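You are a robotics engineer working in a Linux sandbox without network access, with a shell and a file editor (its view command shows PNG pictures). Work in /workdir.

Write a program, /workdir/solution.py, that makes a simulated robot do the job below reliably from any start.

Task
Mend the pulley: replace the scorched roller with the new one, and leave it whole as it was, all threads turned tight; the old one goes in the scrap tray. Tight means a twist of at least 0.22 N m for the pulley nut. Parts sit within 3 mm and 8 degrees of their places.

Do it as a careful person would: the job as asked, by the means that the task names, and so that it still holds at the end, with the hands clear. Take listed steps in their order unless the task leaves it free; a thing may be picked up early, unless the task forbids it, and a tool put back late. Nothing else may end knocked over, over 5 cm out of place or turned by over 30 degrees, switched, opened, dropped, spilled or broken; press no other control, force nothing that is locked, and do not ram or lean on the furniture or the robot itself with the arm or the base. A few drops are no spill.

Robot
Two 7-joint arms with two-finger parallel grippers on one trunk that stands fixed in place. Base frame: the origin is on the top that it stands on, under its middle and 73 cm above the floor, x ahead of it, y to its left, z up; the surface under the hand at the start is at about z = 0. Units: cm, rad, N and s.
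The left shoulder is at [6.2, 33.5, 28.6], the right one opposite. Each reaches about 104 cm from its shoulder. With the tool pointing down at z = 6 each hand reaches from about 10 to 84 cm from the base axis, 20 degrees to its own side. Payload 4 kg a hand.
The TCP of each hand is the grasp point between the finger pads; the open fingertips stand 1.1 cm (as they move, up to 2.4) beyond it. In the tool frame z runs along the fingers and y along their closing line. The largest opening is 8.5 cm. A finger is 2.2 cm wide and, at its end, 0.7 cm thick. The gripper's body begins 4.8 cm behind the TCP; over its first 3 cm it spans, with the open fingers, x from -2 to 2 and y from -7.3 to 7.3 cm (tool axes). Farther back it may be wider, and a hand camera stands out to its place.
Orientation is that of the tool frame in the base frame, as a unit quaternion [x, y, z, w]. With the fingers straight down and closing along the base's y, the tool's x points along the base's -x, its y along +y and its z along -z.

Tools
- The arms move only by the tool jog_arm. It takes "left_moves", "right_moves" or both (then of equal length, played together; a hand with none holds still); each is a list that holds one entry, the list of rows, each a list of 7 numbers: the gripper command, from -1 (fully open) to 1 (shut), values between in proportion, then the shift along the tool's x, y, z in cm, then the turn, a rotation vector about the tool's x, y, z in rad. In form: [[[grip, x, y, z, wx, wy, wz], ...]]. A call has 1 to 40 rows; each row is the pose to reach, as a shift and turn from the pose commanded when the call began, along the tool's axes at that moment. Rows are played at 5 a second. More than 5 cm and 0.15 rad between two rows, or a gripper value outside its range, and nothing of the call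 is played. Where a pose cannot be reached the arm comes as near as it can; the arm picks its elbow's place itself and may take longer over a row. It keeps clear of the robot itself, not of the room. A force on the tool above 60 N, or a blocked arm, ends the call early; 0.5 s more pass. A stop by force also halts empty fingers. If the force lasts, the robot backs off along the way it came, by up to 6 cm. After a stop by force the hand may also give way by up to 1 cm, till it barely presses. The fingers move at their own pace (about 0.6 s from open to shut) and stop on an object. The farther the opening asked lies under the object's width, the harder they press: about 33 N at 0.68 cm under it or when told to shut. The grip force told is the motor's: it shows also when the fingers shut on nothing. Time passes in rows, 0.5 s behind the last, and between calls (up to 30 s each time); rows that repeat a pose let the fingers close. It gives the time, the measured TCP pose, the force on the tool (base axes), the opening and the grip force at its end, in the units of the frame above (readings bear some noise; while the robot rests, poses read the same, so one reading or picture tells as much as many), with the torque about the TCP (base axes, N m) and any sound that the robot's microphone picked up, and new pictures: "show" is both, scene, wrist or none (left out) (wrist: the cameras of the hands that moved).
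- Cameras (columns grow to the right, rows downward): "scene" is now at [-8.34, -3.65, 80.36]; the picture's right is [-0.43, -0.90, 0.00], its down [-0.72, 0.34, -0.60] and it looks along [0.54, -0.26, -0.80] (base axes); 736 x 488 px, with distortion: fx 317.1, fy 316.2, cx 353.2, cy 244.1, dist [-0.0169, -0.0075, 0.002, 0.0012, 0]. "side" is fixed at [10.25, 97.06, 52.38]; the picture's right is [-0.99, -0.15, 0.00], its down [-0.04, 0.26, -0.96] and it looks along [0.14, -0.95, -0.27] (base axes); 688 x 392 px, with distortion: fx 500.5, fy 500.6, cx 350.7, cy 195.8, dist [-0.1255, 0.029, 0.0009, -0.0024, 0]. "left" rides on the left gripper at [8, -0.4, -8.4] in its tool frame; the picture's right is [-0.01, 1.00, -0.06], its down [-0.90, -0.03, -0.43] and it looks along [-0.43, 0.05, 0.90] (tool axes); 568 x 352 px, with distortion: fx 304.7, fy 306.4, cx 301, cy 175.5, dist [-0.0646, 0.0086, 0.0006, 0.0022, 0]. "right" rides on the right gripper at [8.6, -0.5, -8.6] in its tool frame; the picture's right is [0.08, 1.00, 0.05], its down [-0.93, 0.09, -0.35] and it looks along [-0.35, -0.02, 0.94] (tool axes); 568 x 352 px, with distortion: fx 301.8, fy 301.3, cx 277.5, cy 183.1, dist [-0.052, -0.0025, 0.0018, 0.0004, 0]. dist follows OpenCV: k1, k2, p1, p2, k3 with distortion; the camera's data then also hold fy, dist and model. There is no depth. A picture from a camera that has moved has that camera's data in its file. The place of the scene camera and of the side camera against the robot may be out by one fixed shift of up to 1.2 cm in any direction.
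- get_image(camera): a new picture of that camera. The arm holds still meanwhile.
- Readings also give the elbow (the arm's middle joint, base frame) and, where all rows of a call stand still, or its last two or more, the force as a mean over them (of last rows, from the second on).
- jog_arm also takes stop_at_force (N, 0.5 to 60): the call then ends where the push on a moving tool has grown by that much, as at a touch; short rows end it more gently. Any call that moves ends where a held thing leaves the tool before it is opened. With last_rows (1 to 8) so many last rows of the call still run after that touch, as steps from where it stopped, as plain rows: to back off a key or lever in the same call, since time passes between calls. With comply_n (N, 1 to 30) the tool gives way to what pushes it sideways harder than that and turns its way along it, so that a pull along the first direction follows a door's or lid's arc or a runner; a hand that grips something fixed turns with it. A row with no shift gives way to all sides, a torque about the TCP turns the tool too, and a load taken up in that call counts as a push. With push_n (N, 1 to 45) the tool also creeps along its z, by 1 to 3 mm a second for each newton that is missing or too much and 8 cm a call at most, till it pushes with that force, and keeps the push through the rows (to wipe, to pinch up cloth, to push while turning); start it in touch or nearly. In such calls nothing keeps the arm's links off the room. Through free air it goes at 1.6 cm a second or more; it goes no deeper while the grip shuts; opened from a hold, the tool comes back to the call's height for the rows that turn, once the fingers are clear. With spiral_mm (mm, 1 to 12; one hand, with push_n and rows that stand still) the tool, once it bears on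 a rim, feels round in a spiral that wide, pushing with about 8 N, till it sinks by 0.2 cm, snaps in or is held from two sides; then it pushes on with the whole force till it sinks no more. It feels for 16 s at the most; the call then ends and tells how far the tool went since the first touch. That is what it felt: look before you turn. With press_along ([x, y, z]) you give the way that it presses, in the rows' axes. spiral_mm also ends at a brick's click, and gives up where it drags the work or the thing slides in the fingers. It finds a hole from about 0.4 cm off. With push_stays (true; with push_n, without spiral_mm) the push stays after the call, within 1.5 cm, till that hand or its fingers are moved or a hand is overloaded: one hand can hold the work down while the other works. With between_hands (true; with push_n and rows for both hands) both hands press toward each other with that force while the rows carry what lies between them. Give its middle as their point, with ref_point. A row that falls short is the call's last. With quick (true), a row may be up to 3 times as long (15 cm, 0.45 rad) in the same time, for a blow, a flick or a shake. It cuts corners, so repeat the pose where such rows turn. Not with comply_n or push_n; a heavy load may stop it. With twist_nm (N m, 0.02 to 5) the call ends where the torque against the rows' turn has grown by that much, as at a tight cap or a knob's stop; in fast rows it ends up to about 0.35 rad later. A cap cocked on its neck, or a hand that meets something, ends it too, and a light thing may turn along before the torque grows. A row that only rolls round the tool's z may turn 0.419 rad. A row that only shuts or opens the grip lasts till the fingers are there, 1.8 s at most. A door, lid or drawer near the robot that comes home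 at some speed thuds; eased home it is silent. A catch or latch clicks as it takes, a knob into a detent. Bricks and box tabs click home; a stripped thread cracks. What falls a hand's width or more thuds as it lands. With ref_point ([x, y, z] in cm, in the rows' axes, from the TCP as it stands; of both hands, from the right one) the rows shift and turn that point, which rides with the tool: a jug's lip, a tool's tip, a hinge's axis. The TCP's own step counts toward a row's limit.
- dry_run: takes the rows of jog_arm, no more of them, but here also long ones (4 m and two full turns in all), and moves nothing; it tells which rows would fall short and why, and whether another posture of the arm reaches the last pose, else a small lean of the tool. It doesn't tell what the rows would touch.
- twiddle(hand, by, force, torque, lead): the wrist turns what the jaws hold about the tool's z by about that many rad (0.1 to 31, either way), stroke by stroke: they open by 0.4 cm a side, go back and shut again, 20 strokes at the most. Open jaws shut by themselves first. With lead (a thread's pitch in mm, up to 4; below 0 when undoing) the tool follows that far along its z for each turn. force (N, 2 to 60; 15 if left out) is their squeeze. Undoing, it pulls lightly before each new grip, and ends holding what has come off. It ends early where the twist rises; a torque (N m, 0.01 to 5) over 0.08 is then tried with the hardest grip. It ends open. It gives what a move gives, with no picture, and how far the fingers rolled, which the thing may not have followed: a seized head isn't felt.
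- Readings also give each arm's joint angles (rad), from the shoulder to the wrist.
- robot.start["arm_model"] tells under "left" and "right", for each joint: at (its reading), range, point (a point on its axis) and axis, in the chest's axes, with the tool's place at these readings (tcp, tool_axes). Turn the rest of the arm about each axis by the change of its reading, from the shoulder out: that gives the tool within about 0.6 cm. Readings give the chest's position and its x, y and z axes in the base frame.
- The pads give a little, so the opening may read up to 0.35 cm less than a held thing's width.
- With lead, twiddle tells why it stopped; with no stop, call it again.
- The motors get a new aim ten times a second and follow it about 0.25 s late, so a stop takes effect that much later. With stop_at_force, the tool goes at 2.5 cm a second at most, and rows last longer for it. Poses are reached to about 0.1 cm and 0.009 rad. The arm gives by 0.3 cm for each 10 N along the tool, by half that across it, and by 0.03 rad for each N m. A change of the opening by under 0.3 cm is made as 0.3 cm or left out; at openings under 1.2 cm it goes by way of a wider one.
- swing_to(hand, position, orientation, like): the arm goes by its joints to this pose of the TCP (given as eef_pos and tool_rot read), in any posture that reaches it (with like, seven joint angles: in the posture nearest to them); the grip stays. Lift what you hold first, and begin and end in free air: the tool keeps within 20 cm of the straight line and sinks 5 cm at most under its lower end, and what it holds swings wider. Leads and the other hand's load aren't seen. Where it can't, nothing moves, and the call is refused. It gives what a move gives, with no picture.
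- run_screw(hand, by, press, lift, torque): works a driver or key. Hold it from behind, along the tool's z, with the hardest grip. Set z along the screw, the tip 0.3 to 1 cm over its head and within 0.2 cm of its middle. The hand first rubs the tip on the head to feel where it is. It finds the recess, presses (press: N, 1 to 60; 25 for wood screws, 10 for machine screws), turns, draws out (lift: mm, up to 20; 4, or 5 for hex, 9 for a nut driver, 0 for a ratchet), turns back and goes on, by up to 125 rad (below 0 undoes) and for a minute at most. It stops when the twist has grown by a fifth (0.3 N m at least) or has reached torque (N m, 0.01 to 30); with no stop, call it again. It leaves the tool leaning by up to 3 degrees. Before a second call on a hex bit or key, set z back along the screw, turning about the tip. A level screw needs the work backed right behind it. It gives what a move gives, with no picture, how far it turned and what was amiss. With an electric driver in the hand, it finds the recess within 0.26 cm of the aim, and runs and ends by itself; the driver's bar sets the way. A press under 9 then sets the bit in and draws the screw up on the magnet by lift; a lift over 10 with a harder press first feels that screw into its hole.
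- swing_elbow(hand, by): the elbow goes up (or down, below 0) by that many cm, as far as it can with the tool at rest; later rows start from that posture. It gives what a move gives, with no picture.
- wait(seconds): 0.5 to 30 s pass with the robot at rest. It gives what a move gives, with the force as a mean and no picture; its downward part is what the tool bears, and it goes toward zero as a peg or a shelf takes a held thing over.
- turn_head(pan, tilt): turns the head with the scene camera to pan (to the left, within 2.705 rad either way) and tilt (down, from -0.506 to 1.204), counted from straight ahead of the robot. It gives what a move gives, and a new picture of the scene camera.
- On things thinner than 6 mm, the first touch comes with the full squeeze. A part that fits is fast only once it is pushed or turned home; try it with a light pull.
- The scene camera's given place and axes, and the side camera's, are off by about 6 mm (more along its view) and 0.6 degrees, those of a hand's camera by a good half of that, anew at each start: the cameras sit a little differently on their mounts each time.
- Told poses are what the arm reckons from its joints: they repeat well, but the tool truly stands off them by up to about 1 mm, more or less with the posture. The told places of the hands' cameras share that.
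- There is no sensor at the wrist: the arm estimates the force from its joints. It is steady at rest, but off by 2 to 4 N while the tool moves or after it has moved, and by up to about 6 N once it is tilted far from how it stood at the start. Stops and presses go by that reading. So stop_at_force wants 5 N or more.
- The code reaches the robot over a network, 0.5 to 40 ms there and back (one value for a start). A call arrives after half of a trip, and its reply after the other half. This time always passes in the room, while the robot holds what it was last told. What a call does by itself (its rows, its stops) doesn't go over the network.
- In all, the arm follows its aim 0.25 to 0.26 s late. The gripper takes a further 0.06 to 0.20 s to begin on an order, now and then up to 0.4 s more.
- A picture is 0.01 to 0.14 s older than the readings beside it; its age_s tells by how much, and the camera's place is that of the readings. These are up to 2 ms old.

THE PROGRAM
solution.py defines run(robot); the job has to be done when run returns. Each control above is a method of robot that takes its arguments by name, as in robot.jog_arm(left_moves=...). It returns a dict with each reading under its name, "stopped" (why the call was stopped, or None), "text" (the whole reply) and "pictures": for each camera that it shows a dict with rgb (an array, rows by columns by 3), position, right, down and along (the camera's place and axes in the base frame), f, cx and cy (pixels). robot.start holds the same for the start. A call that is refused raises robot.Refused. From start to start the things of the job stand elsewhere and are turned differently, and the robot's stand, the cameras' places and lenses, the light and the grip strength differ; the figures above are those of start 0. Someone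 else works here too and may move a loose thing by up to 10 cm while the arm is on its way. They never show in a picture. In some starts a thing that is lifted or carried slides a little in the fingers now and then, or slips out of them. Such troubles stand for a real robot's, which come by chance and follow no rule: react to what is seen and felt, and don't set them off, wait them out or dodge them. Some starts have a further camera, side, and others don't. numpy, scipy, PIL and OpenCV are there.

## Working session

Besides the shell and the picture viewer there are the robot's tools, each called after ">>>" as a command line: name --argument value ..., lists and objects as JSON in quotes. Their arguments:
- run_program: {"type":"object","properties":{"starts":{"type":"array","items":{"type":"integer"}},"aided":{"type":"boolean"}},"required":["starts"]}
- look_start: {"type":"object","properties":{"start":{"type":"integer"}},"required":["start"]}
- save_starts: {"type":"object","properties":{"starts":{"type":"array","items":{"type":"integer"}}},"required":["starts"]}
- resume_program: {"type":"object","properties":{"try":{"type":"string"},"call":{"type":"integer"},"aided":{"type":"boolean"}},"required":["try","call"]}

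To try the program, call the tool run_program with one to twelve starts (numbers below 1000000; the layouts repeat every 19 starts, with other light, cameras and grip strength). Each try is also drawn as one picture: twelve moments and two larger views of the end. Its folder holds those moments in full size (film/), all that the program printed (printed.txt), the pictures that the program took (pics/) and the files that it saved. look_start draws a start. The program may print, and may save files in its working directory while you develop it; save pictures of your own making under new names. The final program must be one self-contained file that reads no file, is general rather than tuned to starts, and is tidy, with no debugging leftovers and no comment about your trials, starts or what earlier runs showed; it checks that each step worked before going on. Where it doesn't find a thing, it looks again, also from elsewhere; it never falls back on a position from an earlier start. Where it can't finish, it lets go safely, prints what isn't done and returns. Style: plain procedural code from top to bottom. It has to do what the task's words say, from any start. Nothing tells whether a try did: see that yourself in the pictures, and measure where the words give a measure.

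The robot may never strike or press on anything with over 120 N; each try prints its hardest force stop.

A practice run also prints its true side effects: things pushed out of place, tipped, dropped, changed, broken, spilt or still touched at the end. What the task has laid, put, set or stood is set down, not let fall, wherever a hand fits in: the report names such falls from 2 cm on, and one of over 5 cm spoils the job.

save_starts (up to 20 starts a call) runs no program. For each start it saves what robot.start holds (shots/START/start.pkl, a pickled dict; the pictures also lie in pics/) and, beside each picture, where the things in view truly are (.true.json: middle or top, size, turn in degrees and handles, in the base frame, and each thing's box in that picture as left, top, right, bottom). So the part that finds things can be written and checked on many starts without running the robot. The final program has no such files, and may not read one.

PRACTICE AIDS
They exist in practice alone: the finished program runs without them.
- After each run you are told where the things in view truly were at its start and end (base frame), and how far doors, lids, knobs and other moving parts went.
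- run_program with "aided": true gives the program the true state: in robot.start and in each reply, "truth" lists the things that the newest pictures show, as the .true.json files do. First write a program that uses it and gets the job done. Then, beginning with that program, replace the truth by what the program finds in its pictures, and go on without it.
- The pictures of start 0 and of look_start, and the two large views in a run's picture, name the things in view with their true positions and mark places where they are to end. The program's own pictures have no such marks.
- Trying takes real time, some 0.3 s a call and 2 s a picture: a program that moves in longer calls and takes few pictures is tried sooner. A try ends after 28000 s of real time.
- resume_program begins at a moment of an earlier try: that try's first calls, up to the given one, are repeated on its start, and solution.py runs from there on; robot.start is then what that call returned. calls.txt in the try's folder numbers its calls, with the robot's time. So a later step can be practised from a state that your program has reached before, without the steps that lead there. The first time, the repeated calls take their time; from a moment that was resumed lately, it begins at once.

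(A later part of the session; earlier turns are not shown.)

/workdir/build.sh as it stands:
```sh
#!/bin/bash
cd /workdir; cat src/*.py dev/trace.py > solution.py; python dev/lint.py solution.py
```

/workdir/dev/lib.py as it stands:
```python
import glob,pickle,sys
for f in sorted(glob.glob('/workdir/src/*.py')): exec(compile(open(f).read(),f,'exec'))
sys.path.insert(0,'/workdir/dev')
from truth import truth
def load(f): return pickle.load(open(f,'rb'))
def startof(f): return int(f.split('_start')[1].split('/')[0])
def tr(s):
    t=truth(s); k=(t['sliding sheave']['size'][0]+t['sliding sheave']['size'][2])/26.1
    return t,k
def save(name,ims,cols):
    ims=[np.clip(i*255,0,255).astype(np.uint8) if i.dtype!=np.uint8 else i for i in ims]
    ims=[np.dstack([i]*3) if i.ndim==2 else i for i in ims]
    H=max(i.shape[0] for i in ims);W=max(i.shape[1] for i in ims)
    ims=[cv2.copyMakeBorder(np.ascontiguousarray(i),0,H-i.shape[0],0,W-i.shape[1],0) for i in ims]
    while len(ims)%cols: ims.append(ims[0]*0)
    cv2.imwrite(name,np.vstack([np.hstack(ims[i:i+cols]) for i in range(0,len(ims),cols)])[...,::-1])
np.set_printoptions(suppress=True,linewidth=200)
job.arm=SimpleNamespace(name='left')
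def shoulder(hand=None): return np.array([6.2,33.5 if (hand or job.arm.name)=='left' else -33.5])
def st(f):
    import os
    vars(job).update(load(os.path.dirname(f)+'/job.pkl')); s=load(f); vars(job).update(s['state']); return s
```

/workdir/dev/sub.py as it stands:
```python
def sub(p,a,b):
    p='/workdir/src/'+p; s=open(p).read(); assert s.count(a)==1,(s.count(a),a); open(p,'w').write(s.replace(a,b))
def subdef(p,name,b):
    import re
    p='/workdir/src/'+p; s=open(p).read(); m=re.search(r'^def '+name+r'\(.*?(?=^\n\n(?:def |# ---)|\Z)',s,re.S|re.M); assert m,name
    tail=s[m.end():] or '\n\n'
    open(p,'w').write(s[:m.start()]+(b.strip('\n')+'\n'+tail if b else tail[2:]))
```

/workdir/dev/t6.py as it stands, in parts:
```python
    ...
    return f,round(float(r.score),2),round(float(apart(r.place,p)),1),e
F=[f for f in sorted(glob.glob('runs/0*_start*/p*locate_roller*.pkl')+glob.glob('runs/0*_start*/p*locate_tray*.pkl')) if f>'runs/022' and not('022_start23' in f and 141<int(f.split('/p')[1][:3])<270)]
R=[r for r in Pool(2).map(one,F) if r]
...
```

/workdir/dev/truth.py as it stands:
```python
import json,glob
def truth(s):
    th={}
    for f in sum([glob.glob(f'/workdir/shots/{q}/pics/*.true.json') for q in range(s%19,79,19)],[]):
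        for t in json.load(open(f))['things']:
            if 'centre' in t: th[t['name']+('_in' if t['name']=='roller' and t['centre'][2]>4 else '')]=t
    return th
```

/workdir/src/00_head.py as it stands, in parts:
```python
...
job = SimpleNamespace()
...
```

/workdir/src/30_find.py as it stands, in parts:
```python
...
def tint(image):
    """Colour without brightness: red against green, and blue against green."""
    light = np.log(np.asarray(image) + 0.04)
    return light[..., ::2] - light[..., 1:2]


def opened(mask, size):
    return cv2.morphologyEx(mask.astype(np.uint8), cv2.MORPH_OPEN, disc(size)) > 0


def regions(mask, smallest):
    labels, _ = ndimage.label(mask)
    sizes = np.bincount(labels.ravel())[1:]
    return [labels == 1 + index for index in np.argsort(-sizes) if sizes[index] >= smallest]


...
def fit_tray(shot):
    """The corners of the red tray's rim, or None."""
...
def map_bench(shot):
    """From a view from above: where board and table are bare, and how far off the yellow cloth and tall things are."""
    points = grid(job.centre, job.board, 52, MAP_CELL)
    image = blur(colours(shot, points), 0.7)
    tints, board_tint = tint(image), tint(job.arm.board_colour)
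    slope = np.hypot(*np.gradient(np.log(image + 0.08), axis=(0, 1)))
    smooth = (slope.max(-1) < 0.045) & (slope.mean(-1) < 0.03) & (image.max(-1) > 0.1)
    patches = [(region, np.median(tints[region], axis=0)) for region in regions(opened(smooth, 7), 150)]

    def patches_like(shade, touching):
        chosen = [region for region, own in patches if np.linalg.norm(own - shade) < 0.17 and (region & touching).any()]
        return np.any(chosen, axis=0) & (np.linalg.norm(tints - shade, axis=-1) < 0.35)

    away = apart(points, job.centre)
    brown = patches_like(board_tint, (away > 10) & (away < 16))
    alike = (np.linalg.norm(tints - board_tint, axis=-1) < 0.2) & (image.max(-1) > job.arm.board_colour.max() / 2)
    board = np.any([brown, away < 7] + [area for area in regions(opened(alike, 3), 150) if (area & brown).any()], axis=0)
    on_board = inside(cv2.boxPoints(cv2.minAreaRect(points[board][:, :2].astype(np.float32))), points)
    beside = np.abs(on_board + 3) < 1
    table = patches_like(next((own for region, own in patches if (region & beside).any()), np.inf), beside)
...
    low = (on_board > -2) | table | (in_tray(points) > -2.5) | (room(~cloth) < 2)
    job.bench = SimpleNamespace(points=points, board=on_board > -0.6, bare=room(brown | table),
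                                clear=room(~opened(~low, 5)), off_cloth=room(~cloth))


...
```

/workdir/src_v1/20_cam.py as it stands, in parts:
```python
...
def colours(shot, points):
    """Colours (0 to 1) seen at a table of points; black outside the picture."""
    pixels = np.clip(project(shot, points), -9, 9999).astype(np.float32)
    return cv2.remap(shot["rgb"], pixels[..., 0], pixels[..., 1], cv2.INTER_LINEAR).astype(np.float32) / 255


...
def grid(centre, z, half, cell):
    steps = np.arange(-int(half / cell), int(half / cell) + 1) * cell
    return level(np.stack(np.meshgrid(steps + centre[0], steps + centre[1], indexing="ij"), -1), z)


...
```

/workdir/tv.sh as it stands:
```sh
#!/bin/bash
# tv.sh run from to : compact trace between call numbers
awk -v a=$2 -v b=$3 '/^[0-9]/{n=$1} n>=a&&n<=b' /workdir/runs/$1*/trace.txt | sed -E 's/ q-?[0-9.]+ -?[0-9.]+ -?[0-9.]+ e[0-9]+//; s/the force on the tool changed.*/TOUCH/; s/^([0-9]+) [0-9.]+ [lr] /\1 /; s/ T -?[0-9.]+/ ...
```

View /workdir/v/a.png

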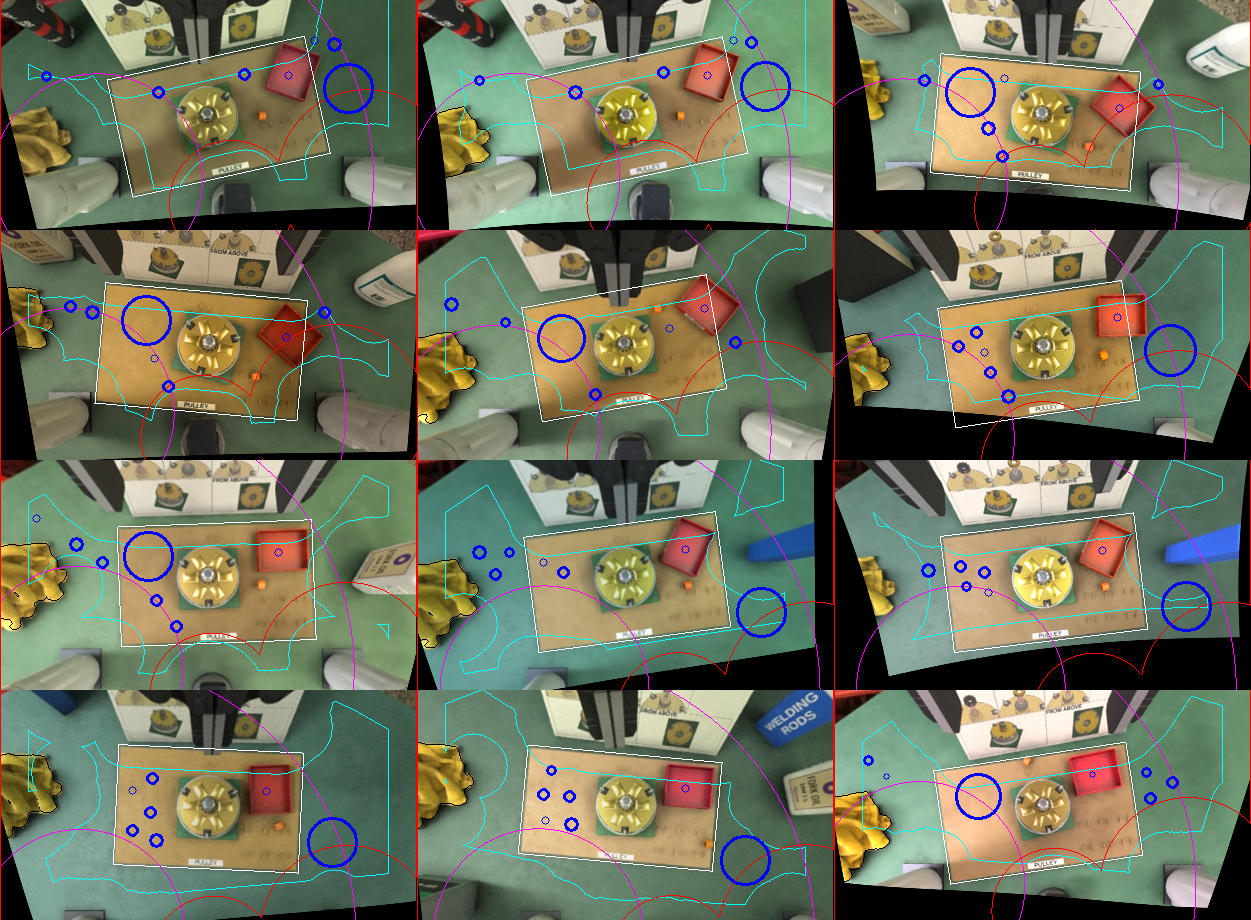

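```bash
cd /workdir && cat > /tmp/e.py <<'EOF'
exec(open('/workdir/dev/sub.py').read())
sub('30_find.py','''    yellow = (tints[..., 1] < -0.7) & (np.abs(tints[..., 0] - 0.25) < 0.25) & (on_board < -8)
    cloth = np.zeros_like(yellow) | np.any(regions(opened(yellow, 3), 1200)[:1], axis=0)
''','''    yellow = (tints[..., 1] < board_tint[1] - 0.25) & (np.abs(tints[..., 0] - 0.25) < 0.3) & (on_board < -8)
    cloth = np.zeros_like(yellow) | np.any(regions(opened(yellow, 3), 800)[:1], axis=0)
''')
EOF
python /tmp/e.py; cat > /tmp/c.py <<'EOF'
exec(open('dev/lib.py').read())
out=[]
for d in sorted(glob.glob('runs/02[2349]*')+glob.glob('runs/031*')):
    vars(job).update(load(d+'/job.pkl'))
    o=dict(load(sorted(glob.glob(d+'/p*find_pulley*'))[-1]),fix=job.arm.camera_fix)
    job.tray=fit_tray(o); map_bench(o); b=job.bench; m=b.off_cloth==0
    out.append('%s:%d%s'%(d[14:],m.sum()/16,(b.points[m].mean(0)[:2]-job.centre).round().astype(int) if m.any() else ''))
print(*out)
EOF
python /tmp/c.py; ./build.sh
```

```text
23:204[ 8 46] 31:232[-6 46] 1:131[-5 46] 2:204[-5 46] 3:235[ 5 46] 5:237[ 6 46] 10:117[-5 44] 11:254[14 45] 13:75[-2 41] 14:196[ 7 47] 6:195[13 46] 7:210[ 3 44] 8:0 9:258[10 45] 14:195[ 7 47] 15:226[10 46] 16:216[ 4 46] 17:158[-6 41] 18:248[-1 45] 19:259[12 45] 22:145[ 7 44] 42:158[ 9 44] 50:198[-5 46] 8:0 51:233[-5 46] 52:203[ 7 46] 53:140[11 44] 54:0 55:140[-5 42] 58:181[-5 44] 60:210[ 5 46] 63:233[12 46] 65:65[ 7 42] 69:221[-6 46]
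unused: ['_N']
```

>>> run_program --starts '[74,72,70,57,59,61,62,64,66,67,68,75]' --aided true

```text
start 74: the program ran to its end; ended at 611 s after 462 calls; force stops 0; side effects: none; picture: runs/032_start74/film.png
truly, at the start (base frame, cm): roller middle [22.1, 2.3, 5.8], turned -73.0 degrees; roller middle [21.9, -7.3, 1.3], turned 1.0 degrees; ramp plate middle [21.0, 5.9, 7.9], turned -73.0 degrees; starter dog middle [21.1, 5.9, 10.3], turned -73.0 degrees; bronze spacer middle [21.1, 5.9, 9.3], turned -73.0 degrees; thrust washer middle [21.1, 5.9, 11.0], turned -73.0 degrees; pulley nut middle [21.1, 5.9, 12.0], turned -87.0 degrees; scorched roller middle [24.7, 5.1, 5.8], turned -13.0 degrees; scrap tray top [32.2, -14.7, 0.6], turned -20.0 degrees; pulley leaflet middle [46.9, 8.8, 12.0], turned -77.0 degrees; scrap tray middle [32.2, -14.7, 1.4], turned -20.0 degrees; brake cleaner can middle [42.0, 41.8, 9.4], turned 55.0 degrees; sliding sheave middle [21.1, 5.9, 6.5], turned -73.0 degrees; pulley board middle [21.6, 3.2, -0.2], turned -77.0 degrees
truly, at the end (base frame, cm): roller middle [22.2, 2.1, 5.9], turned -73.0 degrees; roller middle [24.7, 4.9, 5.9], turned 167.0 degrees; ramp plate middle [21.1, 5.7, 7.9], turned -74.0 degrees; starter dog middle [21.2, 5.7, 10.3], turned -77.0 degrees; bronze spacer middle [21.2, 5.7, 9.3], turned -62.0 degrees; thrust washer middle [21.2, 5.7, 11.0], turned -75.0 degrees; pulley nut middle [21.1, 5.8, 11.9], turned 84.0 degrees; scorched roller middle [32.1, -14.7, 1.7], turned -30.0 degrees; scrap tray top [32.2, -14.7, 0.6], turned -20.0 degrees; brake cleaner can middle [42.0, 41.8, 9.4], turned 55.0 degrees
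Trouble while trying to take the spacer off: the spacer slipped out of the fingers.
The nut is tightened with about 0.79 N m.
The pulley is mended.
real 918 s, cpu 6

start 72: the program ran to its end; ended at 517 s after 403 calls; force stops 0; side effects: none; picture: runs/032_start72/film.png
truly, at the start (base frame, cm): roller middle [31.1, -23.2, 2.2], turned 18.0 degrees; roller middle [37.8, 1.5, 6.9], turned 78.0 degrees; roller middle [34.1, 0.3, 6.9], turned 138.0 degrees; ramp plate middle [36.9, -2.3, 9.0], turned -102.0 degrees; starter dog middle [37.0, -2.3, 11.4], turned -102.0 degrees; bronze spacer middle [37.0, -2.3, 10.4], turned -102.0 degrees; thrust washer middle [37.0, -2.3, 12.1], turned -102.0 degrees; pulley nut middle [37.0, -2.3, 13.2], turned -54.0 degrees; scrap tray top [40.1, -17.6, 1.5], turned -21.0 degrees; scrap tray middle [40.1, -17.6, 2.3], turned -21.0 degrees; pulley leaflet middle [61.7, -5.8, 12.8], turned -100.0 degrees; sliding sheave middle [37.0, -2.3, 7.6], turned -102.0 degrees; pulley board middle [36.1, -1.5, 0.7], turned -100.0 degrees
truly, at the end (base frame, cm): roller middle [40.7, -1.3, 6.9], turned 18.0 degrees; roller middle [37.9, 1.4, 6.9], turned 78.0 degrees; roller middle [34.2, 0.2, 6.9], turned 138.0 degrees; ramp plate middle [37.1, -2.4, 9.0], turned -102.0 degrees; starter dog middle [37.2, -2.5, 11.4], turned -101.0 degrees; bronze spacer middle [37.2, -2.4, 10.4], turned -102.0 degrees; thrust washer middle [37.2, -2.4, 12.1], turned -101.0 degrees; pulley nut middle [37.1, -2.4, 13.0], turned 94.0 degrees; scorched roller middle [40.3, -17.7, 2.6], turned 30.0 degrees; scrap tray top [40.2, -17.7, 1.5], turned -21.0 degrees
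The nut is tightened with about 0.64 N m.
The pulley is mended.
real 773 s, cpu 6

start 70: the program ran to its end; ended at 596 s after 456 calls; force stops 0; side effects: none; picture: runs/032_start70/film.png
truly, at the start (base frame, cm): roller middle [34.9, 9.6, 6.3], turned -79.0 degrees; roller middle [32.4, -2.0, 1.8], turned 15.0 degrees; roller middle [31.4, 10.8, 6.3], turned -139.0 degrees; ramp plate middle [34.2, 13.2, 8.4], turned -79.0 degrees; starter dog middle [34.2, 13.2, 10.7], turned -79.0 degrees; bronze spacer middle [34.2, 13.2, 9.7], turned -79.0 degrees; thrust washer middle [34.2, 13.2, 11.4], turned -79.0 degrees; pulley nut middle [34.2, 13.2, 12.5], turned -49.0 degrees; scrap tray top [41.6, -2.0, 1.1], turned 156.0 degrees; welding rod box middle [40.6, -22.5, 8.3], turned 89.0 degrees; sliding sheave middle [34.2, 13.2, 7.0], turned -79.0 degrees; scrap tray middle [41.6, -2.0, 1.9], turned 156.0 degrees; pulley board middle [33.3, 12.7, 0.3], turned -83.0 degrees; pulley leaflet middle [59.1, 14.5, 12.3], turned -83.0 degrees
truly, at the end (base frame, cm): roller middle [35.4, 10.2, 6.3], turned -78.0 degrees; roller middle [31.2, 15.1, 6.3], turned -18.0 degrees; roller middle [31.9, 11.3, 6.3], turned -138.0 degrees; ramp plate middle [34.6, 13.9, 8.4], turned -79.0 degrees; starter dog middle [34.8, 13.8, 10.7], turned -80.0 degrees; bronze spacer middle [34.7, 13.9, 9.7], turned -80.0 degrees; thrust washer middle [34.8, 13.9, 11.4], turned -81.0 degrees; pulley nut middle [34.7, 13.9, 12.3], turned -122.0 degrees; scorched roller middle [41.6, -2.3, 2.2], turned 134.0 degrees; scrap tray top [41.7, -2.0, 1.1], turned 156.0 degrees; yellow t-shirt middle [28.4, 61.0, 3.1], its own corners (two of the hem, then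 the upper outer ends) [[20.4, 60.4, -0.3], [27.6, 63.2, -0.3], [31.3, 51.4, -0.3], [21.5, 67.4, -0.1]], the middle of its top edge [38.2, 56.9, -0.3], 17% lying open
The nut is tightened with about 0.59 N m.
The pulley is mended.
real 935 s, cpu 6

start 57: the program ran to its end; ended at 537 s after 437 calls; force stops 0; side effects: none; picture: runs/032_start57/film.png
truly, at the start (base frame, cm): roller middle [27.0, -8.8, 6.8], turned -101.0 degrees; roller middle [30.6, -7.6, 6.8], turned -41.0 degrees; roller middle [23.6, -17.2, 2.2], turned -143.0 degrees; ramp plate middle [27.6, -5.2, 8.9], turned -101.0 degrees; starter dog middle [27.7, -5.2, 11.2], turned -101.0 degrees; bronze spacer middle [27.7, -5.2, 10.2], turned -101.0 degrees; thrust washer middle [27.7, -5.2, 11.9], turned -101.0 degrees; pulley nut middle [27.7, -5.2, 12.8], turned -101.0 degrees; scrap tray top [31.1, -21.8, 1.6], turned 75.0 degrees; pulley leaflet middle [51.9, -13.2, 12.7], turned -99.0 degrees; fork oil bottle middle [61.0, 21.3, 10.9], turned 62.0 degrees; scrap tray middle [31.1, -21.8, 2.4], turned 75.0 degrees; sliding sheave middle [27.7, -5.2, 7.5], turned -101.0 degrees; pulley board middle [27.7, -5.2, 0.8], turned -101.0 degrees
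truly, at the end (base frame, cm): roller middle [27.1, -8.9, 6.8], turned -101.0 degrees; roller middle [30.6, -7.7, 6.8], turned -41.0 degrees; roller middle [28.5, -1.6, 6.8], turned -101.0 degrees; ramp plate middle [27.8, -5.2, 8.9], turned -101.0 degrees; starter dog middle [27.8, -5.3, 11.2], turned -102.0 degrees; bronze spacer middle [27.8, -5.3, 10.2], turned -101.0 degrees; thrust washer middle [27.8, -5.3, 11.9], turned -102.0 degrees; pulley nut middle [27.8, -5.3, 12.8], turned 84.0 degrees; scorched roller middle [31.1, -22.0, 2.6], turned 75.0 degrees; scrap tray top [31.1, -21.9, 1.6], turned 75.0 degrees
The nut is tightened with about 0.62 N m.
The pulley is mended.
real 831 s, cpu 6

start 59: the program ran to its end; ended at 411 s after 403 calls; force stops 0; side effects: none; picture: runs/032_start59/film.png
truly, at the start (base frame, cm): roller middle [36.5, 7.9, 1.7], turned 28.0 degrees; roller middle [28.0, 5.5, 5.8], turned 45.0 degrees; roller middle [24.7, 6.3, 5.8], turned 105.0 degrees; ramp plate middle [25.6, 3.1, 7.7], turned -75.0 degrees; starter dog middle [25.6, 3.1, 9.8], turned -75.0 degrees; bronze spacer middle [25.6, 3.1, 8.9], turned -75.0 degrees; thrust washer middle [25.6, 3.1, 10.5], turned -75.0 degrees; pulley nut middle [25.6, 3.1, 11.3], turned -75.0 degrees; scrap tray top [34.3, -9.7, 1.1], turned 102.0 degrees; scrap tray middle [34.3, -9.7, 1.9], turned 102.0 degrees; pulley leaflet middle [50.6, 3.5, 12.2], turned -79.0 degrees; sliding sheave middle [25.6, 3.1, 6.4], turned -75.0 degrees; pulley board middle [24.5, 4.0, 0.3], turned -81.0 degrees
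truly, at the end (base frame, cm): roller middle [26.4, -0.2, 5.8], turned -75.0 degrees; roller middle [36.5, 7.8, 1.7], turned 28.0 degrees; roller middle [28.0, 5.6, 5.8], turned 45.0 degrees; roller middle [24.7, 6.4, 5.8], turned 105.0 degrees; roller middle [22.3, 4.0, 5.8], turned 165.0 degrees; roller middle [23.2, 0.8, 5.8], turned -135.0 degrees; ramp plate middle [29.2, 19.0, 1.5], turned -18.0 degrees; starter dog middle [31.5, -29.9, -0.1], turned -92.0 degrees; bronze spacer middle [37.7, 46.6, -0.1], turned -33.0 degrees; thrust washer middle [27.5, -24.4, -0.3], turned -93.0 degrees; pulley nut middle [34.1, -23.4, 0.0], turned -60.0 degrees; scorched roller middle [34.3, -9.6, 2.1], turned -60.0 degrees; scrap tray top [34.3, -9.7, 1.1], turned 102.0 degrees; yellow t-shirt middle [18.5, 52.2, 3.0], its own corners (two of the hem, then the upper outer ends) [[10.5, 51.4, -0.4], [17.7, 54.4, -0.4], [21.6, 42.7, -0.4], [11.4, 58.5, -0.2]], the middle of its top edge [28.4, 48.4, -0.4], 17% lying open
Trouble while trying to scrap the old roller: the old roller is not in the tray.
Trouble while trying to scrap the old roller: the old roller is nowhere to be seen.
Trouble while trying to scrap the old roller: the old roller is nowhere to be seen.
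Trouble while trying to scrap the old roller: the old roller is not in the tray.
The pulley is not mended. Not done: scrap the old roller, and all that follows.
real 519 s, cpu 23

start 61: the program ran to its end; ended at 293 s after 244 calls; force stops 0; side effects: none; picture: runs/032_start61/film.png
truly, at the start (base frame, cm): roller middle [22.4, -13.1, 1.5], turned -94.0 degrees; roller middle [31.5, 4.2, 5.8], turned 84.0 degrees; roller middle [28.5, 2.8, 5.8], turned 144.0 degrees; ramp plate middle [31.1, 0.9, 7.7], turned -96.0 degrees; starter dog middle [31.2, 0.9, 9.8], turned -96.0 degrees; bronze spacer middle [31.2, 0.9, 8.9], turned -96.0 degrees; thrust washer middle [31.2, 0.9, 10.4], turned -96.0 degrees; pulley nut middle [31.2, 0.9, 11.2], turned -96.0 degrees; scrap tray top [35.1, -17.5, 1.2], turned 133.0 degrees; heat paint can middle [56.0, -39.6, 9.8], turned 105.0 degrees; welding rod box middle [41.2, -41.0, 8.3], turned 119.0 degrees; pulley leaflet middle [57.0, -1.8, 12.7], turned -96.0 degrees; scrap tray middle [35.1, -17.5, 2.0], turned 133.0 degrees; degreaser spray middle [59.6, 35.1, 13.1], turned -170.0 degrees; sliding sheave middle [31.2, 0.9, 6.4], turned -96.0 degrees; pulley board middle [31.2, 0.9, 0.4], turned -96.0 degrees
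truly, at the end (base frame, cm): roller middle [28.4, -27.4, 0.3], turned -90.0 degrees; roller middle [33.9, -1.2, 5.8], turned -36.0 degrees; roller middle [34.2, 2.2, 5.8], turned 24.0 degrees; roller middle [31.4, 4.1, 5.8], turned 84.0 degrees; roller middle [28.4, 2.7, 5.8], turned 144.0 degrees; roller middle [28.1, -0.5, 5.8], turned -156.0 degrees; ramp plate middle [39.1, 15.3, 1.6], turned -44.0 degrees; starter dog middle [29.7, 19.9, 1.2], turned -74.0 degrees; bronze spacer middle [38.7, 27.9, 0.0], turned -59.0 degrees; thrust washer middle [28.7, 13.4, 1.1], turned -43.0 degrees; pulley nut middle [22.7, 11.1, 1.4], turned 0.0 degrees; scorched roller middle [35.1, -17.6, 2.1], turned -105.0 degrees; scrap tray top [35.1, -17.5, 1.2], turned 133.0 degrees; welding rod box middle [41.2, -41.0, 8.3], turned 119.0 degrees; yellow t-shirt middle [37.5, 49.0, 3.1], its own corners (two of the hem, then the upper outer ends) [[29.6, 50.3, -0.3], [37.3, 51.3, -0.3], [38.1, 39.0, -0.3], [32.3, 56.9, -0.1]], the middle of its top edge [46.2, 42.8, -0.3], 17% lying open
Trouble while trying to seat the new roller: a pose is out of reach.
Trouble while trying to seat the new roller: the fingers did not close on the new roller.
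Trouble while trying to seat the new roller: the fingers did not close on the new roller.
Trouble while trying to seat the new roller: the fingers did not close on the new roller.
The pulley is not mended. Not done: seat the new roller, and all that follows.
real 413 s, cpu 6

start 62: the program ran to its end; ended at 540 s after 435 calls; force stops 0; side effects: none; picture: runs/032_start62/film.png
truly, at the start (base frame, cm): roller middle [34.2, -3.7, 6.0], turned 102.0 degrees; roller middle [28.5, -24.2, 1.6], turned 101.0 degrees; ramp plate middle [34.9, -7.2, 8.0], turned -78.0 degrees; starter dog middle [35.0, -7.2, 10.3], turned -78.0 degrees; bronze spacer middle [35.0, -7.2, 9.3], turned -78.0 degrees; thrust washer middle [35.0, -7.2, 11.0], turned -78.0 degrees; pulley nut middle [35.0, -7.2, 11.8], turned -78.0 degrees; scorched roller middle [31.6, -6.2, 6.0], turned 162.0 degrees; scrap tray top [38.9, -22.5, 1.0], turned 117.0 degrees; welding rod box middle [35.4, -45.1, 8.1], turned 179.0 degrees; pulley leaflet middle [59.4, -8.5, 12.5], turned -95.0 degrees; heat paint can middle [62.2, 24.7, 9.6], turned 46.0 degrees; sliding sheave middle [35.0, -7.2, 6.7], turned -78.0 degrees; scrap tray middle [38.9, -22.5, 1.7], turned 117.0 degrees; pulley board middle [33.5, -7.5, 0.1], turned -96.0 degrees; yellow t-shirt middle [40.2, 40.6, 2.9], its own corners (two of the hem, then the upper outer ends) [[32.3, 41.9, -0.5], [40.0, 42.9, -0.5], [40.8, 30.6, -0.5], [35.0, 48.5, -0.3]], the middle of its top edge [48.8, 34.3, -0.5], 17% lying open
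truly, at the end (base frame, cm): roller middle [34.2, -3.8, 6.0], turned 102.0 degrees; roller middle [31.5, -6.2, 6.0], turned 162.0 degrees; ramp plate middle [35.0, -7.3, 8.0], turned -78.0 degrees; starter dog middle [35.0, -7.3, 10.2], turned -77.0 degrees; bronze spacer middle [35.0, -7.3, 9.3], turned -79.0 degrees; thrust washer middle [35.0, -7.3, 10.9], turned -80.0 degrees; pulley nut middle [35.0, -7.3, 11.8], turned 142.0 degrees; scorched roller middle [39.0, -22.6, 2.0], turned 120.0 degrees; scrap tray top [38.9, -22.6, 1.0], turned 117.0 degrees; welding rod box middle [35.4, -45.1, 8.1], turned 179.0 degrees
The nut is tightened with about 0.73 N m.
The pulley is mended.
real 763 s, cpu 6

start 64: the program ran to its end; ended at 384 s after 340 calls; force stops 0; side effects: none; picture: runs/032_start64/film.png
truly, at the start (base frame, cm): roller middle [33.6, -4.0, 5.6], turned -96.0 degrees; roller middle [30.6, -16.4, 1.4], turned -25.0 degrees; roller middle [30.9, -1.9, 5.6], turned -156.0 degrees; ramp plate middle [34.0, -0.6, 7.5], turned -96.0 degrees; starter dog middle [34.0, -0.6, 9.7], turned -96.0 degrees; bronze spacer middle [34.0, -0.6, 8.8], turned -96.0 degrees; thrust washer middle [34.0, -0.6, 10.4], turned -96.0 degrees; pulley nut middle [34.0, -0.6, 11.2], turned 50.0 degrees; scrap tray top [38.9, -19.6, 0.8], turned -18.0 degrees; degreaser spray middle [32.1, -44.9, 12.8], turned -158.0 degrees; scrap tray middle [38.9, -19.6, 1.6], turned -18.0 degrees; sliding sheave middle [34.0, -0.6, 6.2], turned -96.0 degrees; pulley leaflet middle [59.3, -4.7, 11.6], turned -89.0 degrees; pulley board middle [33.4, -2.4, 0.0], turned -91.0 degrees
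truly, at the end (base frame, cm): roller middle [33.7, -4.0, 5.6], turned -96.0 degrees; roller middle [36.8, -2.7, 5.6], turned -36.0 degrees; roller middle [30.9, -2.0, 5.6], turned -156.0 degrees; ramp plate middle [34.0, -0.6, 7.5], turned -96.0 degrees; starter dog middle [23.0, 19.2, 0.8], turned -80.0 degrees; bronze spacer middle [34.1, -0.5, 8.8], turned -96.0 degrees; thrust washer middle [28.5, 11.4, 0.7], turned -32.0 degrees; pulley nut middle [23.5, 7.3, 1.0], turned 165.0 degrees; scorched roller middle [39.1, -19.9, 1.8], turned -45.0 degrees; scrap tray top [38.9, -19.6, 0.8], turned -18.0 degrees; degreaser spray middle [32.1, -44.9, 12.8], turned -158.0 degrees; yellow t-shirt middle [35.6, 46.1, 2.8], its own corners (two of the hem, then the upper outer ends) [[27.6, 46.7, -0.6], [35.2, 48.3, -0.6], [37.1, 36.2, -0.6], [29.7, 53.5, -0.4]], the middle of its top edge [44.8, 40.6, -0.6], 17% lying open
Trouble while trying to put the dog on: the fingers did not close on the dog.
Trouble while trying to put the dog on: a pose is out of reach.
Trouble while trying to put the dog on: a pose is out of reach.
Trouble while trying to put the dog on: a pose is out of reach.
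The pulley is not mended. Not done: put the dog on, and all that follows.
real 507 s, cpu 10

start 66: the program ran to its end; ended at 566 s after 458 calls; force stops 0; side effects: none; picture: runs/032_start66/film.png
truly, at the start (base frame, cm): roller middle [34.4, 0.6, 6.3], turned -104.0 degrees; roller middle [30.8, -9.0, 2.1], turned -32.0 degrees; roller middle [31.9, 3.1, 6.3], turned -164.0 degrees; ramp plate middle [35.3, 4.1, 8.3], turned -104.0 degrees; starter dog middle [35.3, 4.1, 10.5], turned -104.0 degrees; bronze spacer middle [35.3, 4.1, 9.5], turned -104.0 degrees; thrust washer middle [35.3, 4.1, 11.2], turned -104.0 degrees; pulley nut middle [35.3, 4.1, 12.1], turned -136.0 degrees; scrap tray top [38.9, -15.0, 1.5], turned 67.0 degrees; pulley leaflet middle [60.0, -3.5, 12.3], turned -98.0 degrees; scrap tray middle [38.9, -15.0, 2.2], turned 67.0 degrees; sliding sheave middle [35.3, 4.1, 7.0], turned -104.0 degrees; pulley board middle [34.7, 2.5, 0.6], turned -100.0 degrees; degreaser spray middle [30.5, -40.0, 13.4], turned 13.0 degrees; yellow t-shirt middle [44.7, 50.0, 3.4], its own corners (two of the hem, then the upper outer ends) [[36.9, 51.9, 0.1], [44.7, 52.3, 0.0], [44.6, 40.0, 0.0], [40.1, 58.3, 0.2]], the middle of its top edge [52.8, 43.2, 0.1], 17% lying open
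truly, at the end (base frame, cm): roller middle [34.4, 0.5, 6.3], turned -105.0 degrees; roller middle [37.8, 1.5, 6.3], turned -45.0 degrees; roller middle [31.9, 3.0, 6.3], turned -165.0 degrees; ramp plate middle [35.2, 4.0, 8.3], turned -105.0 degrees; starter dog middle [35.3, 4.0, 10.5], turned -107.0 degrees; bronze spacer middle [35.3, 4.0, 9.5], turned -106.0 degrees; thrust washer middle [35.3, 4.0, 11.1], turned -107.0 degrees; pulley nut middle [35.3, 3.9, 12.0], turned 140.0 degrees; scorched roller middle [38.9, -15.2, 2.4], turned -60.0 degrees; scrap tray top [38.9, -15.0, 1.5], turned 67.0 degrees; degreaser spray middle [30.5, -40.0, 13.4], turned 13.0 degrees
The nut is tightened with about 0.83 N m.
The pulley is mended.
real 798 s, cpu 7

start 67: the program ran to its end; ended at 555 s after 444 calls; force stops 0; side effects: none; picture: runs/032_start67/film.png
truly, at the start (base frame, cm): roller middle [32.1, 2.6, 6.7], turned 34.0 degrees; roller middle [28.5, 4.4, 6.7], turned 94.0 degrees; roller middle [27.1, -14.4, 1.9], turned 21.0 degrees; ramp plate middle [28.8, 0.4, 8.8], turned -86.0 degrees; starter dog middle [28.8, 0.4, 11.3], turned -86.0 degrees; bronze spacer middle [28.8, 0.4, 10.2], turned -86.0 degrees; thrust washer middle [28.8, 0.4, 12.0], turned -86.0 degrees; pulley nut middle [28.8, 0.4, 13.1], turned 104.0 degrees; scrap tray top [36.7, -18.6, 1.2], turned -88.0 degrees; pulley leaflet middle [52.9, 5.3, 12.4], turned -81.0 degrees; workshop manual middle [45.8, 41.4, 12.2], turned -155.0 degrees; sliding sheave middle [28.8, 0.4, 7.4], turned -86.0 degrees; scrap tray middle [36.7, -18.6, 2.0], turned -88.0 degrees; pulley board middle [27.4, 1.3, 0.4], turned -81.0 degrees
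truly, at the end (base frame, cm): roller middle [32.1, 2.6, 6.7], turned 34.0 degrees; roller middle [28.6, 4.3, 6.7], turned 94.0 degrees; ramp plate middle [28.8, 0.3, 8.8], turned -85.0 degrees; starter dog middle [28.8, 0.4, 11.3], turned -87.0 degrees; bronze spacer middle [28.9, 0.4, 10.2], turned -84.0 degrees; thrust washer middle [28.9, 0.4, 12.0], turned -84.0 degrees; pulley nut middle [28.9, 0.3, 12.9], turned -32.0 degrees; scorched roller middle [36.8, -18.5, 2.3], turned 150.0 degrees; scrap tray top [36.8, -18.6, 1.2], turned -88.0 degrees; workshop manual middle [45.8, 41.4, 12.2], turned -155.0 degrees; yellow t-shirt middle [21.2, 49.5, 3.2], its own corners (two of the hem, then the upper outer ends) [[13.2, 48.7, -0.2], [20.4, 51.7, -0.2], [24.4, 40.0, -0.2], [14.1, 55.8, 0.0]], the middle of its top edge [31.2, 45.7, -0.2], 17% lying open
Trouble while trying to take the nut off: the nut slipped out of the fingers.
The nut is tightened with about 0.68 N m.
The pulley is mended.
real 826 s, cpu 7

start 68: the program ran to its end; ended at 632 s after 484 calls; force stops 0; side effects: none; picture: runs/032_start68/film.png
truly, at the start (base frame, cm): roller middle [27.5, -15.6, 1.8], turned 167.0 degrees; roller middle [35.1, 5.5, 6.4], turned 79.0 degrees; roller middle [31.6, 4.3, 6.4], turned 139.0 degrees; ramp plate middle [34.3, 1.9, 8.5], turned -101.0 degrees; starter dog middle [34.3, 1.9, 10.8], turned -101.0 degrees; bronze spacer middle [34.3, 1.9, 9.8], turned -101.0 degrees; thrust washer middle [34.3, 1.9, 11.5], turned -101.0 degrees; pulley nut middle [34.3, 1.9, 12.4], turned -101.0 degrees; scrap tray top [35.2, -14.3, 1.2], turned 94.0 degrees; brake cleaner can middle [35.0, -32.1, 9.9], turned -17.0 degrees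; pulley leaflet middle [57.3, -6.2, 12.4], turned -106.0 degrees; scrap tray middle [35.2, -14.3, 1.9], turned 94.0 degrees; sliding sheave middle [34.3, 1.9, 7.1], turned -101.0 degrees; pulley board middle [33.9, 2.5, 0.4], turned -104.0 degrees
truly, at the end (base frame, cm): roller middle [37.2, -0.6, 6.4], turned 139.0 degrees; roller middle [35.1, 5.4, 6.4], turned 79.0 degrees; roller middle [31.7, 4.2, 6.4], turned 139.0 degrees; ramp plate middle [34.3, 1.7, 8.5], turned -101.0 degrees; starter dog middle [34.4, 1.8, 10.8], turned -102.0 degrees; bronze spacer middle [34.4, 1.8, 9.8], turned -100.0 degrees; thrust washer middle [34.4, 1.8, 11.5], turned -102.0 degrees; pulley nut middle [34.4, 1.8, 12.4], turned 57.0 degrees; scorched roller middle [35.2, -14.4, 2.2], turned -75.0 degrees; scrap tray top [35.2, -14.4, 1.2], turned 94.0 degrees
The nut is tightened with about 0.43 N m.
The pulley is mended.
real 961 s, cpu 7

start 75: the program ran to its end; ended at 580 s after 445 calls; force stops 0; side effects: none; picture: runs/032_start75/film.png
truly, at the start (base frame, cm): roller middle [27.8, -11.8, 1.9], turned -4.0 degrees; roller middle [26.1, -0.9, 6.6], turned -148.0 degrees; ramp plate middle [29.1, 1.0, 8.7], turned -88.0 degrees; starter dog middle [29.2, 1.0, 11.0], turned -88.0 degrees; bronze spacer middle [29.2, 1.0, 10.0], turned -88.0 degrees; thrust washer middle [29.2, 1.0, 11.8], turned -88.0 degrees; pulley nut middle [29.2, 1.0, 12.6], turned -88.0 degrees; scorched roller middle [29.3, -2.7, 6.6], turned -88.0 degrees; scrap tray top [36.0, -16.8, 1.3], turned 92.0 degrees; sliding sheave middle [29.2, 1.0, 7.3], turned -88.0 degrees; pulley leaflet middle [54.8, 0.4, 12.3], turned -88.0 degrees; fork oil bottle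 middle [31.0, -39.9, 10.6], turned -31.0 degrees; pulley board middle [28.2, -1.0, 0.4], turned -88.0 degrees; scrap tray middle [36.0, -16.8, 2.1], turned 92.0 degrees
truly, at the end (base frame, cm): roller middle [29.4, -2.8, 6.6], turned -88.0 degrees; roller middle [26.0, -1.1, 6.6], turned -148.0 degrees; ramp plate middle [29.1, 0.9, 8.7], turned -87.0 degrees; starter dog middle [29.2, 0.9, 11.0], turned -90.0 degrees; bronze spacer middle [29.3, 1.0, 10.0], turned -89.0 degrees; thrust washer middle [29.2, 0.9, 11.7], turned -89.0 degrees; pulley nut middle [29.2, 0.9, 12.6], turned -179.0 degrees; scorched roller middle [36.0, -16.9, 2.4], turned -90.0 degrees; scrap tray top [36.0, -16.9, 1.3], turned 92.0 degrees; fork oil bottle middle [31.0, -39.9, 10.6], turned -31.0 degrees; yellow t-shirt middle [27.7, 47.5, 3.2], its own corners (two of the hem, then the upper outer ends) [[19.6, 47.6, -0.2], [27.2, 49.7, -0.2], [29.7, 37.7, -0.2], [21.4, 54.6, 0.0]], the middle of its top edge [37.1, 42.6, -0.2], 17% lying open
The nut is tightened with about 0.60 N m.
The pulley is mended.
real 845 s, cpu 6
```

```bash
cd /workdir; grep "# \|TRUE scor\|PIC.*tray" runs/032_start59/trace.txt | sed -n '/scale/,$p' | cut -c1-150 | head -14; echo; n=$(grep -m1 "# .*in tray" runs/032_start61/trace.txt | awk '{print $2}'); ./tv.sh 032_start61 $n $((n+52)) | awk '!/DRY/ || c++<3'; echo; n=$(grep -m1 TROUBLE runs/032_start64/trace.txt | awk '{print $2}'); ./tv.sh 032_start64 $((n-10)) $((n+45)) | awk '!/DRY/ || c++<3'
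```

```text
   # 154 scale 94.02 94.17 [0.08 0.16 0.02]
      TRUE scorched roller [28.9, 2.3, 5.8] -15.0 6
   # 158 seats [0.69 0.64 0.69 0.75 0.82 0.12]
167 PIC p167_look_down_locate_tray.pkl
      TRUE scorched roller [31.5, -8.3, 18.9] -15.0 8
178 PIC p178_look_down_locate_tray.pkl
      TRUE scorched roller [34.2, -9.7, 2.1] -60.0 7
   # 178 in tray [[25.25 -3.50 2.25] [31.10 -1.10 2.25] [28.40 -2.90 2.25]]
   # 178 TROUBLE scrap the old roller the old roller is not in the tray
   # 183 seats [0.70 0.63 0.71 0.77 0.79 0.13]
   # 197 old roller None
   # 201 old roller [0.24 [28.63 -3.07 6.79] False 0.43]
   # 205 old roller [0.21 [23.10 -3.29 2.83] False 1.20]
   # 213 old roller [0.11 [5.61 2.25 0.50] False 3.04]

172 PIC p172_look_down_locate_tray.pkl
      TRUE scorched roller [35.1, -17.6, 2.1] -105.0 6
   # 172 in tray [[35.34 -17.59 2.36] [43.29 -8.59 2.36] [29.19 -16.24 2.36]]
175 travel<look_down [24.26 -9.31 15.22] 60.0 F 0.7 0.0 -0.2 w 2.49 0  
176 PIC p176_look_down_locate_roller.pkl
   # 176 new roller [0.60 [22.44 -13.12 2.05] True -13.12]
179 travel<go_near [22.49 -13.12 6.52] 60.2 F -0.4 -2.1 0.0 w 2.49 0  
180 PIC p180_locate_roller_take_roller.pkl
   # 180 new roller [0.66 [22.34 -13.38 2.05] True -13.38]
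182 go_near<take_roller [22.30 -14.62 4.81] 89.8 F 0.0 -1.8 0.1 w 2.89 0  
183 reach_down<take_roller [22.29 -13.35 2.01] 89.9 F 2.1 -3.0 0.5 w 2.89 0  
184 jaws<grip [22.30 -13.36 2.03] 89.9 F 2.3 -2.7 0.1 w 1.84 41  
185 DRY falls_short<<genexpr><best_pose (row 8: joint 4, 7 at its end (1 is at the shoulder); short by 0.3 cm and 0.105 rad; no clear postur
186 DRY falls_short<travel<set_down (row 8: joint 4, 7 at its end (1 is at the shoulder); short by 0.3 cm and 0.105 rad; no clear posture re
187 go_aloft<travel [22.27 -13.34 33.99] 90.0 F 1.1 -0.9 0.0 w 1.84 40  
189 go_aloft<travel [22.34 -13.35 37.00] 90.0 F 1.4 -1.6 -1.3 w 1.84 40  
190 DRY falls_short<travel<set_down (row 4: joint 4, 7 at its end (1 is at the shoulder); short by 1.8 cm and 0.07 rad; no clear posture rea
   # 190 TROUBLE seat the new roller a pose is out of reach
191 PIC p191_attempt.pkl
      TRUE roller [22.3, -13.4, 36.5] -94.0 92
194 travel<set_down [28.22 -26.65 2.20] 90.0 F 1.2 -1.0 0.4 w 1.84 41  
195 feel_down<lower_held [28.23 -26.69 1.11] 90.0 F 1.3 -3.2 2.7 w 1.84 41 TOUCH
196 feel_down<lower_held [28.23 -26.70 1.11] 90.0 F 0.8 -2.2 5.7 w 1.84 40  
197 lower_held<set_down [28.23 -26.70 1.11] 90.0 F 1.4 -3.5 2.8 w 1.84 41  
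198 jaws<let_go [28.23 -26.70 1.10] 90.0 F 1.4 -3.4 2.4 w 3.0 0  
201 travel<look_down [27.94 -23.13 15.19] 89.9 F -0.5 -3.2 0.5 w 3.0 0  
202 PIC p202_look_down_locate_roller.pkl
      TRUE roller [28.3, -27.3, 0.3] -90.0 90
      TRUE heat paint can [56.0, -39.6, 9.8] 105.0 0
   # 202 new roller [0.70 [28.32 -27.27 1.14] True -27.27]
205 travel<go_near [28.30 -27.28 5.64] 90.0 F 1.2 -1.0 -1.1 w 2.39 0  
206 PIC p206_locate_roller_take_roller.pkl
   # 206 new roller [0.61 [28.34 -27.63 1.14] True -27.63]
210 travel<go_near [28.91 -26.60 3.90] -119.9 F -0.1 -1.0 0.5 w 2.79 0  
211 reach_down<take_roller [28.28 -27.69 1.19] -119.9 F 0.3 -1.4 1.7 w 2.79 0  
212 jaws<grip [28.33 -27.61 1.28] -119.9 F 0.0 -1.0 1.7 w 1.48 0  
213 jaws<grip [28.32 -27.60 1.14] -119.9 F -0.3 -1.2 0.5 w 2.28 0  
   # 213 TROUBLE seat the new roller the fingers did not close on the new roller
214 PIC p214_attempt.pkl
217 travel<look_down [24.94 -25.21 15.26] 150.0 F 1.6 -1.0 -0.8 w 2.28 0  
218 PIC p218_look_down_locate_roller.pkl
   # 218 new roller [0.70 [28.39 -27.41 1.14] True -27.41]
221 travel<go_near [28.36 -27.37 5.72] 179.8 F 0.5 0.2 0.7 w 2.28 0  
222 PIC p222_locate_roller_take_roller.pkl
   # 222 new roller [0.65 [28.79 -27.35 1.14] True -27.35]
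224 go_near<take_roller [29.77 -26.82 3.98] -150.0 F 0.7 -2.5 0.4 w 2.79 0  

254 travel<look_down [29.61 22.02 14.38] 75.2 F -0.2 -0.7 1.6 w 3.35 0  
255 PIC p255_look_down_locate_part.pkl
      TRUE bronze spacer [34.1, -0.5, 8.8] -96.0 0
   # 255 dog 0.82 [28.92 18.48 0.42]
258 travel<straddle [29.00 18.48 1.88] -179.9 F -0.3 1.5 1.7 w 4.08 0  
259 feel_down<straddle [28.91 18.52 0.22] -179.9 F -0.1 0.7 2.8 w 4.08 0 TOUCH
260 feel_down<straddle [28.91 18.52 0.22] -179.9 F -0.5 0.4 9.2 w 4.08 1  
261 straddle<take_centred [28.92 18.51 0.43] -180.0 F 0.8 0.8 0.0 w 4.08 0  
262 jaws<grip [28.92 18.51 0.42] -180.0 F 0.8 0.7 0.1 w 2.16 0  
263 jaws<grip [28.92 18.51 0.42] -180.0 F 0.8 0.8 0.0 w 3.35 0  
   # 263 TROUBLE put the dog on the fingers did not close on the dog
264 PIC p264_attempt.pkl
      TRUE starter dog [23.0, 19.2, 0.8] -80.0 0
267 travel<look_down [26.55 15.80 14.40] -135.1 F 0.1 1.5 2.0 w 3.35 0  
268 PIC p268_look_down_locate_part.pkl
   # 268 dog 0.05 [30.42 19.88 0.42]
271 travel<look_down [29.03 14.29 20.35] -135.1 F 0.5 1.3 1.0 w 3.35 0  
272 PIC p272_look_down_search.pkl
275 travel<look_down [21.35 16.06 14.33] -120.0 F 0.0 0.6 2.1 w 3.35 0  
276 PIC p276_look_down_locate_part.pkl
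   # 276 dog 0.82 [22.93 19.25 0.42]
277 DRY falls_short<<genexpr><best_pose (row 7: joint 4 at its end (1 is at the shoulder); short by 4.6 cm and 0.0 rad; no clear posture rea
278 DRY falls_short<<genexpr><best_pose (row 6: joint 4 at its end (1 is at the shoulder); short by 4.6 cm and 0.0 rad; no clear posture rea
279 DRY falls_short<<genexpr><best_pose (row 7: joint 4 at its end (1 is at the shoulder); short by 4.6 cm and 0.0 rad; no clear posture rea
285 go_aloft<travel [22.78 14.47 33.94] -120.3 F 0.3 0.3 0.4 w 3.35 0  
286 swing<go_aloft<travel [29.49 7.03 36.98] -120.1 F -0.1 0.9 -0.5 w 3.35 0  
   # 287 TROUBLE put the dog on a pose is out of reach
288 PIC p288_attempt.pkl
291 travel<look_down [28.09 14.88 14.35] -105.0 F -0.5 1.0 2.5 w 3.35 0  
292 PIC p292_look_down_locate_part.pkl
   # 292 dog 0.06 [29.92 19.58 0.42]
295 travel<look_down [30.64 13.43 20.37] -105.0 F -0.1 2.0 -0.1 w 3.35 0  
296 PIC p296_look_down_search.pkl
299 travel<look_down [21.18 15.94 14.37] -119.6 F -0.4 2.5 2.4 w 3.35 0  
300 PIC p300_look_down_locate_part.pkl
   # 300 dog 0.82 [22.93 19.25 0.42]
```

```bash
cd /workdir && cat > /tmp/c.py <<'EOF'
exec(open('dev/lib.py').read())
ims=[]
for d in sorted(glob.glob('runs/03[12]*')+glob.glob('runs/024*')+glob.glob('runs/029*')):
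    f=sorted(glob.glob(d+'/p*locate_tray*'))
    if len(f)<2: continue
    s=st(f[1]); p=job.places.get('old roller')
    if p is None: continue
    im=(colours(s,grid(p,p[2],6,0.1))*255).astype(np.uint8); cv2.putText(im,d[14:],(2,12),0,0.4,(255,255,255)); im[-10:,:30]=job.arm.board_colour*255; ims.append(im)
save('v/a.png',ims,9)
EOF
python /tmp/c.py
```

```text
(no output)
```

View /workdir/v/a.png

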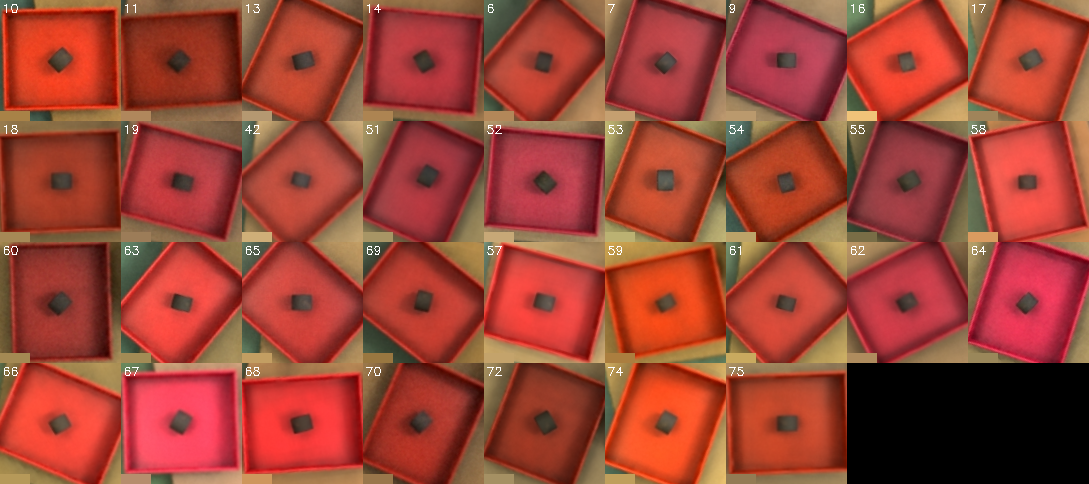

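```bash
cd /workdir && cat > /tmp/c.py <<'EOF'
exec(open('dev/lib.py').read())
R=[]
for d in sorted(glob.glob('runs/03[12]*')+glob.glob('runs/024*')+glob.glob('runs/029*')):
    f=sorted(glob.glob(d+'/p*locate_tray*'))
    if len(f)<2: continue
    s=st(f[1]); p=job.places.get('old roller')
    if p is None: continue
    c=np.median(colours(s,grid(p,p[2]+.5,0.4,0.1)).reshape(-1,3),0); b=job.arm.board_colour
    B=job.bench; im=colours(s,B.points); ok=(im.max(-1)>0.2)&(B.bare>2)
    t=np.median(im[ok&~B.board],0); b2=np.median(im[ok&B.board],0)
    R.append(np.r_[tint(c),c.max()/b.max(),tint(b),tint(b2),b2.max()/b.max(),tint(t),t.max()/b.max()])
R=np.array(R); print('roller tint, br | board tint | board now, br | table tint br')
for q in(0,10,50,90,100): print(np.percentile(R,q,axis=0).round(2))
print(np.corrcoef(R[:,0],R[:,3])[0,1],np.corrcoef(R[:,1],R[:,4])[0,1])
EOF
python /tmp/c.py
```

```text
roller tint, br | board tint | board now, br | table tint br
[-0.03 -0.26  0.34  0.05 -0.62  0.04 -0.63  0.67 -0.47 -0.41  0.56]
[ 0.05 -0.22  0.37  0.12 -0.53  0.12 -0.45  0.94 -0.33 -0.35  0.59]
[ 0.1  -0.12  0.43  0.18 -0.4   0.16 -0.33  1.06 -0.24 -0.25  0.68]
[ 0.17 -0.08  0.54  0.26 -0.32  0.22 -0.26  1.24 -0.17 -0.15  0.85]
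[ 0.22 -0.04  0.6   0.32 -0.24  0.28 -0.19  1.27 -0.15 -0.12  1.03]
0.73102783444907 0.4557126564507072
```

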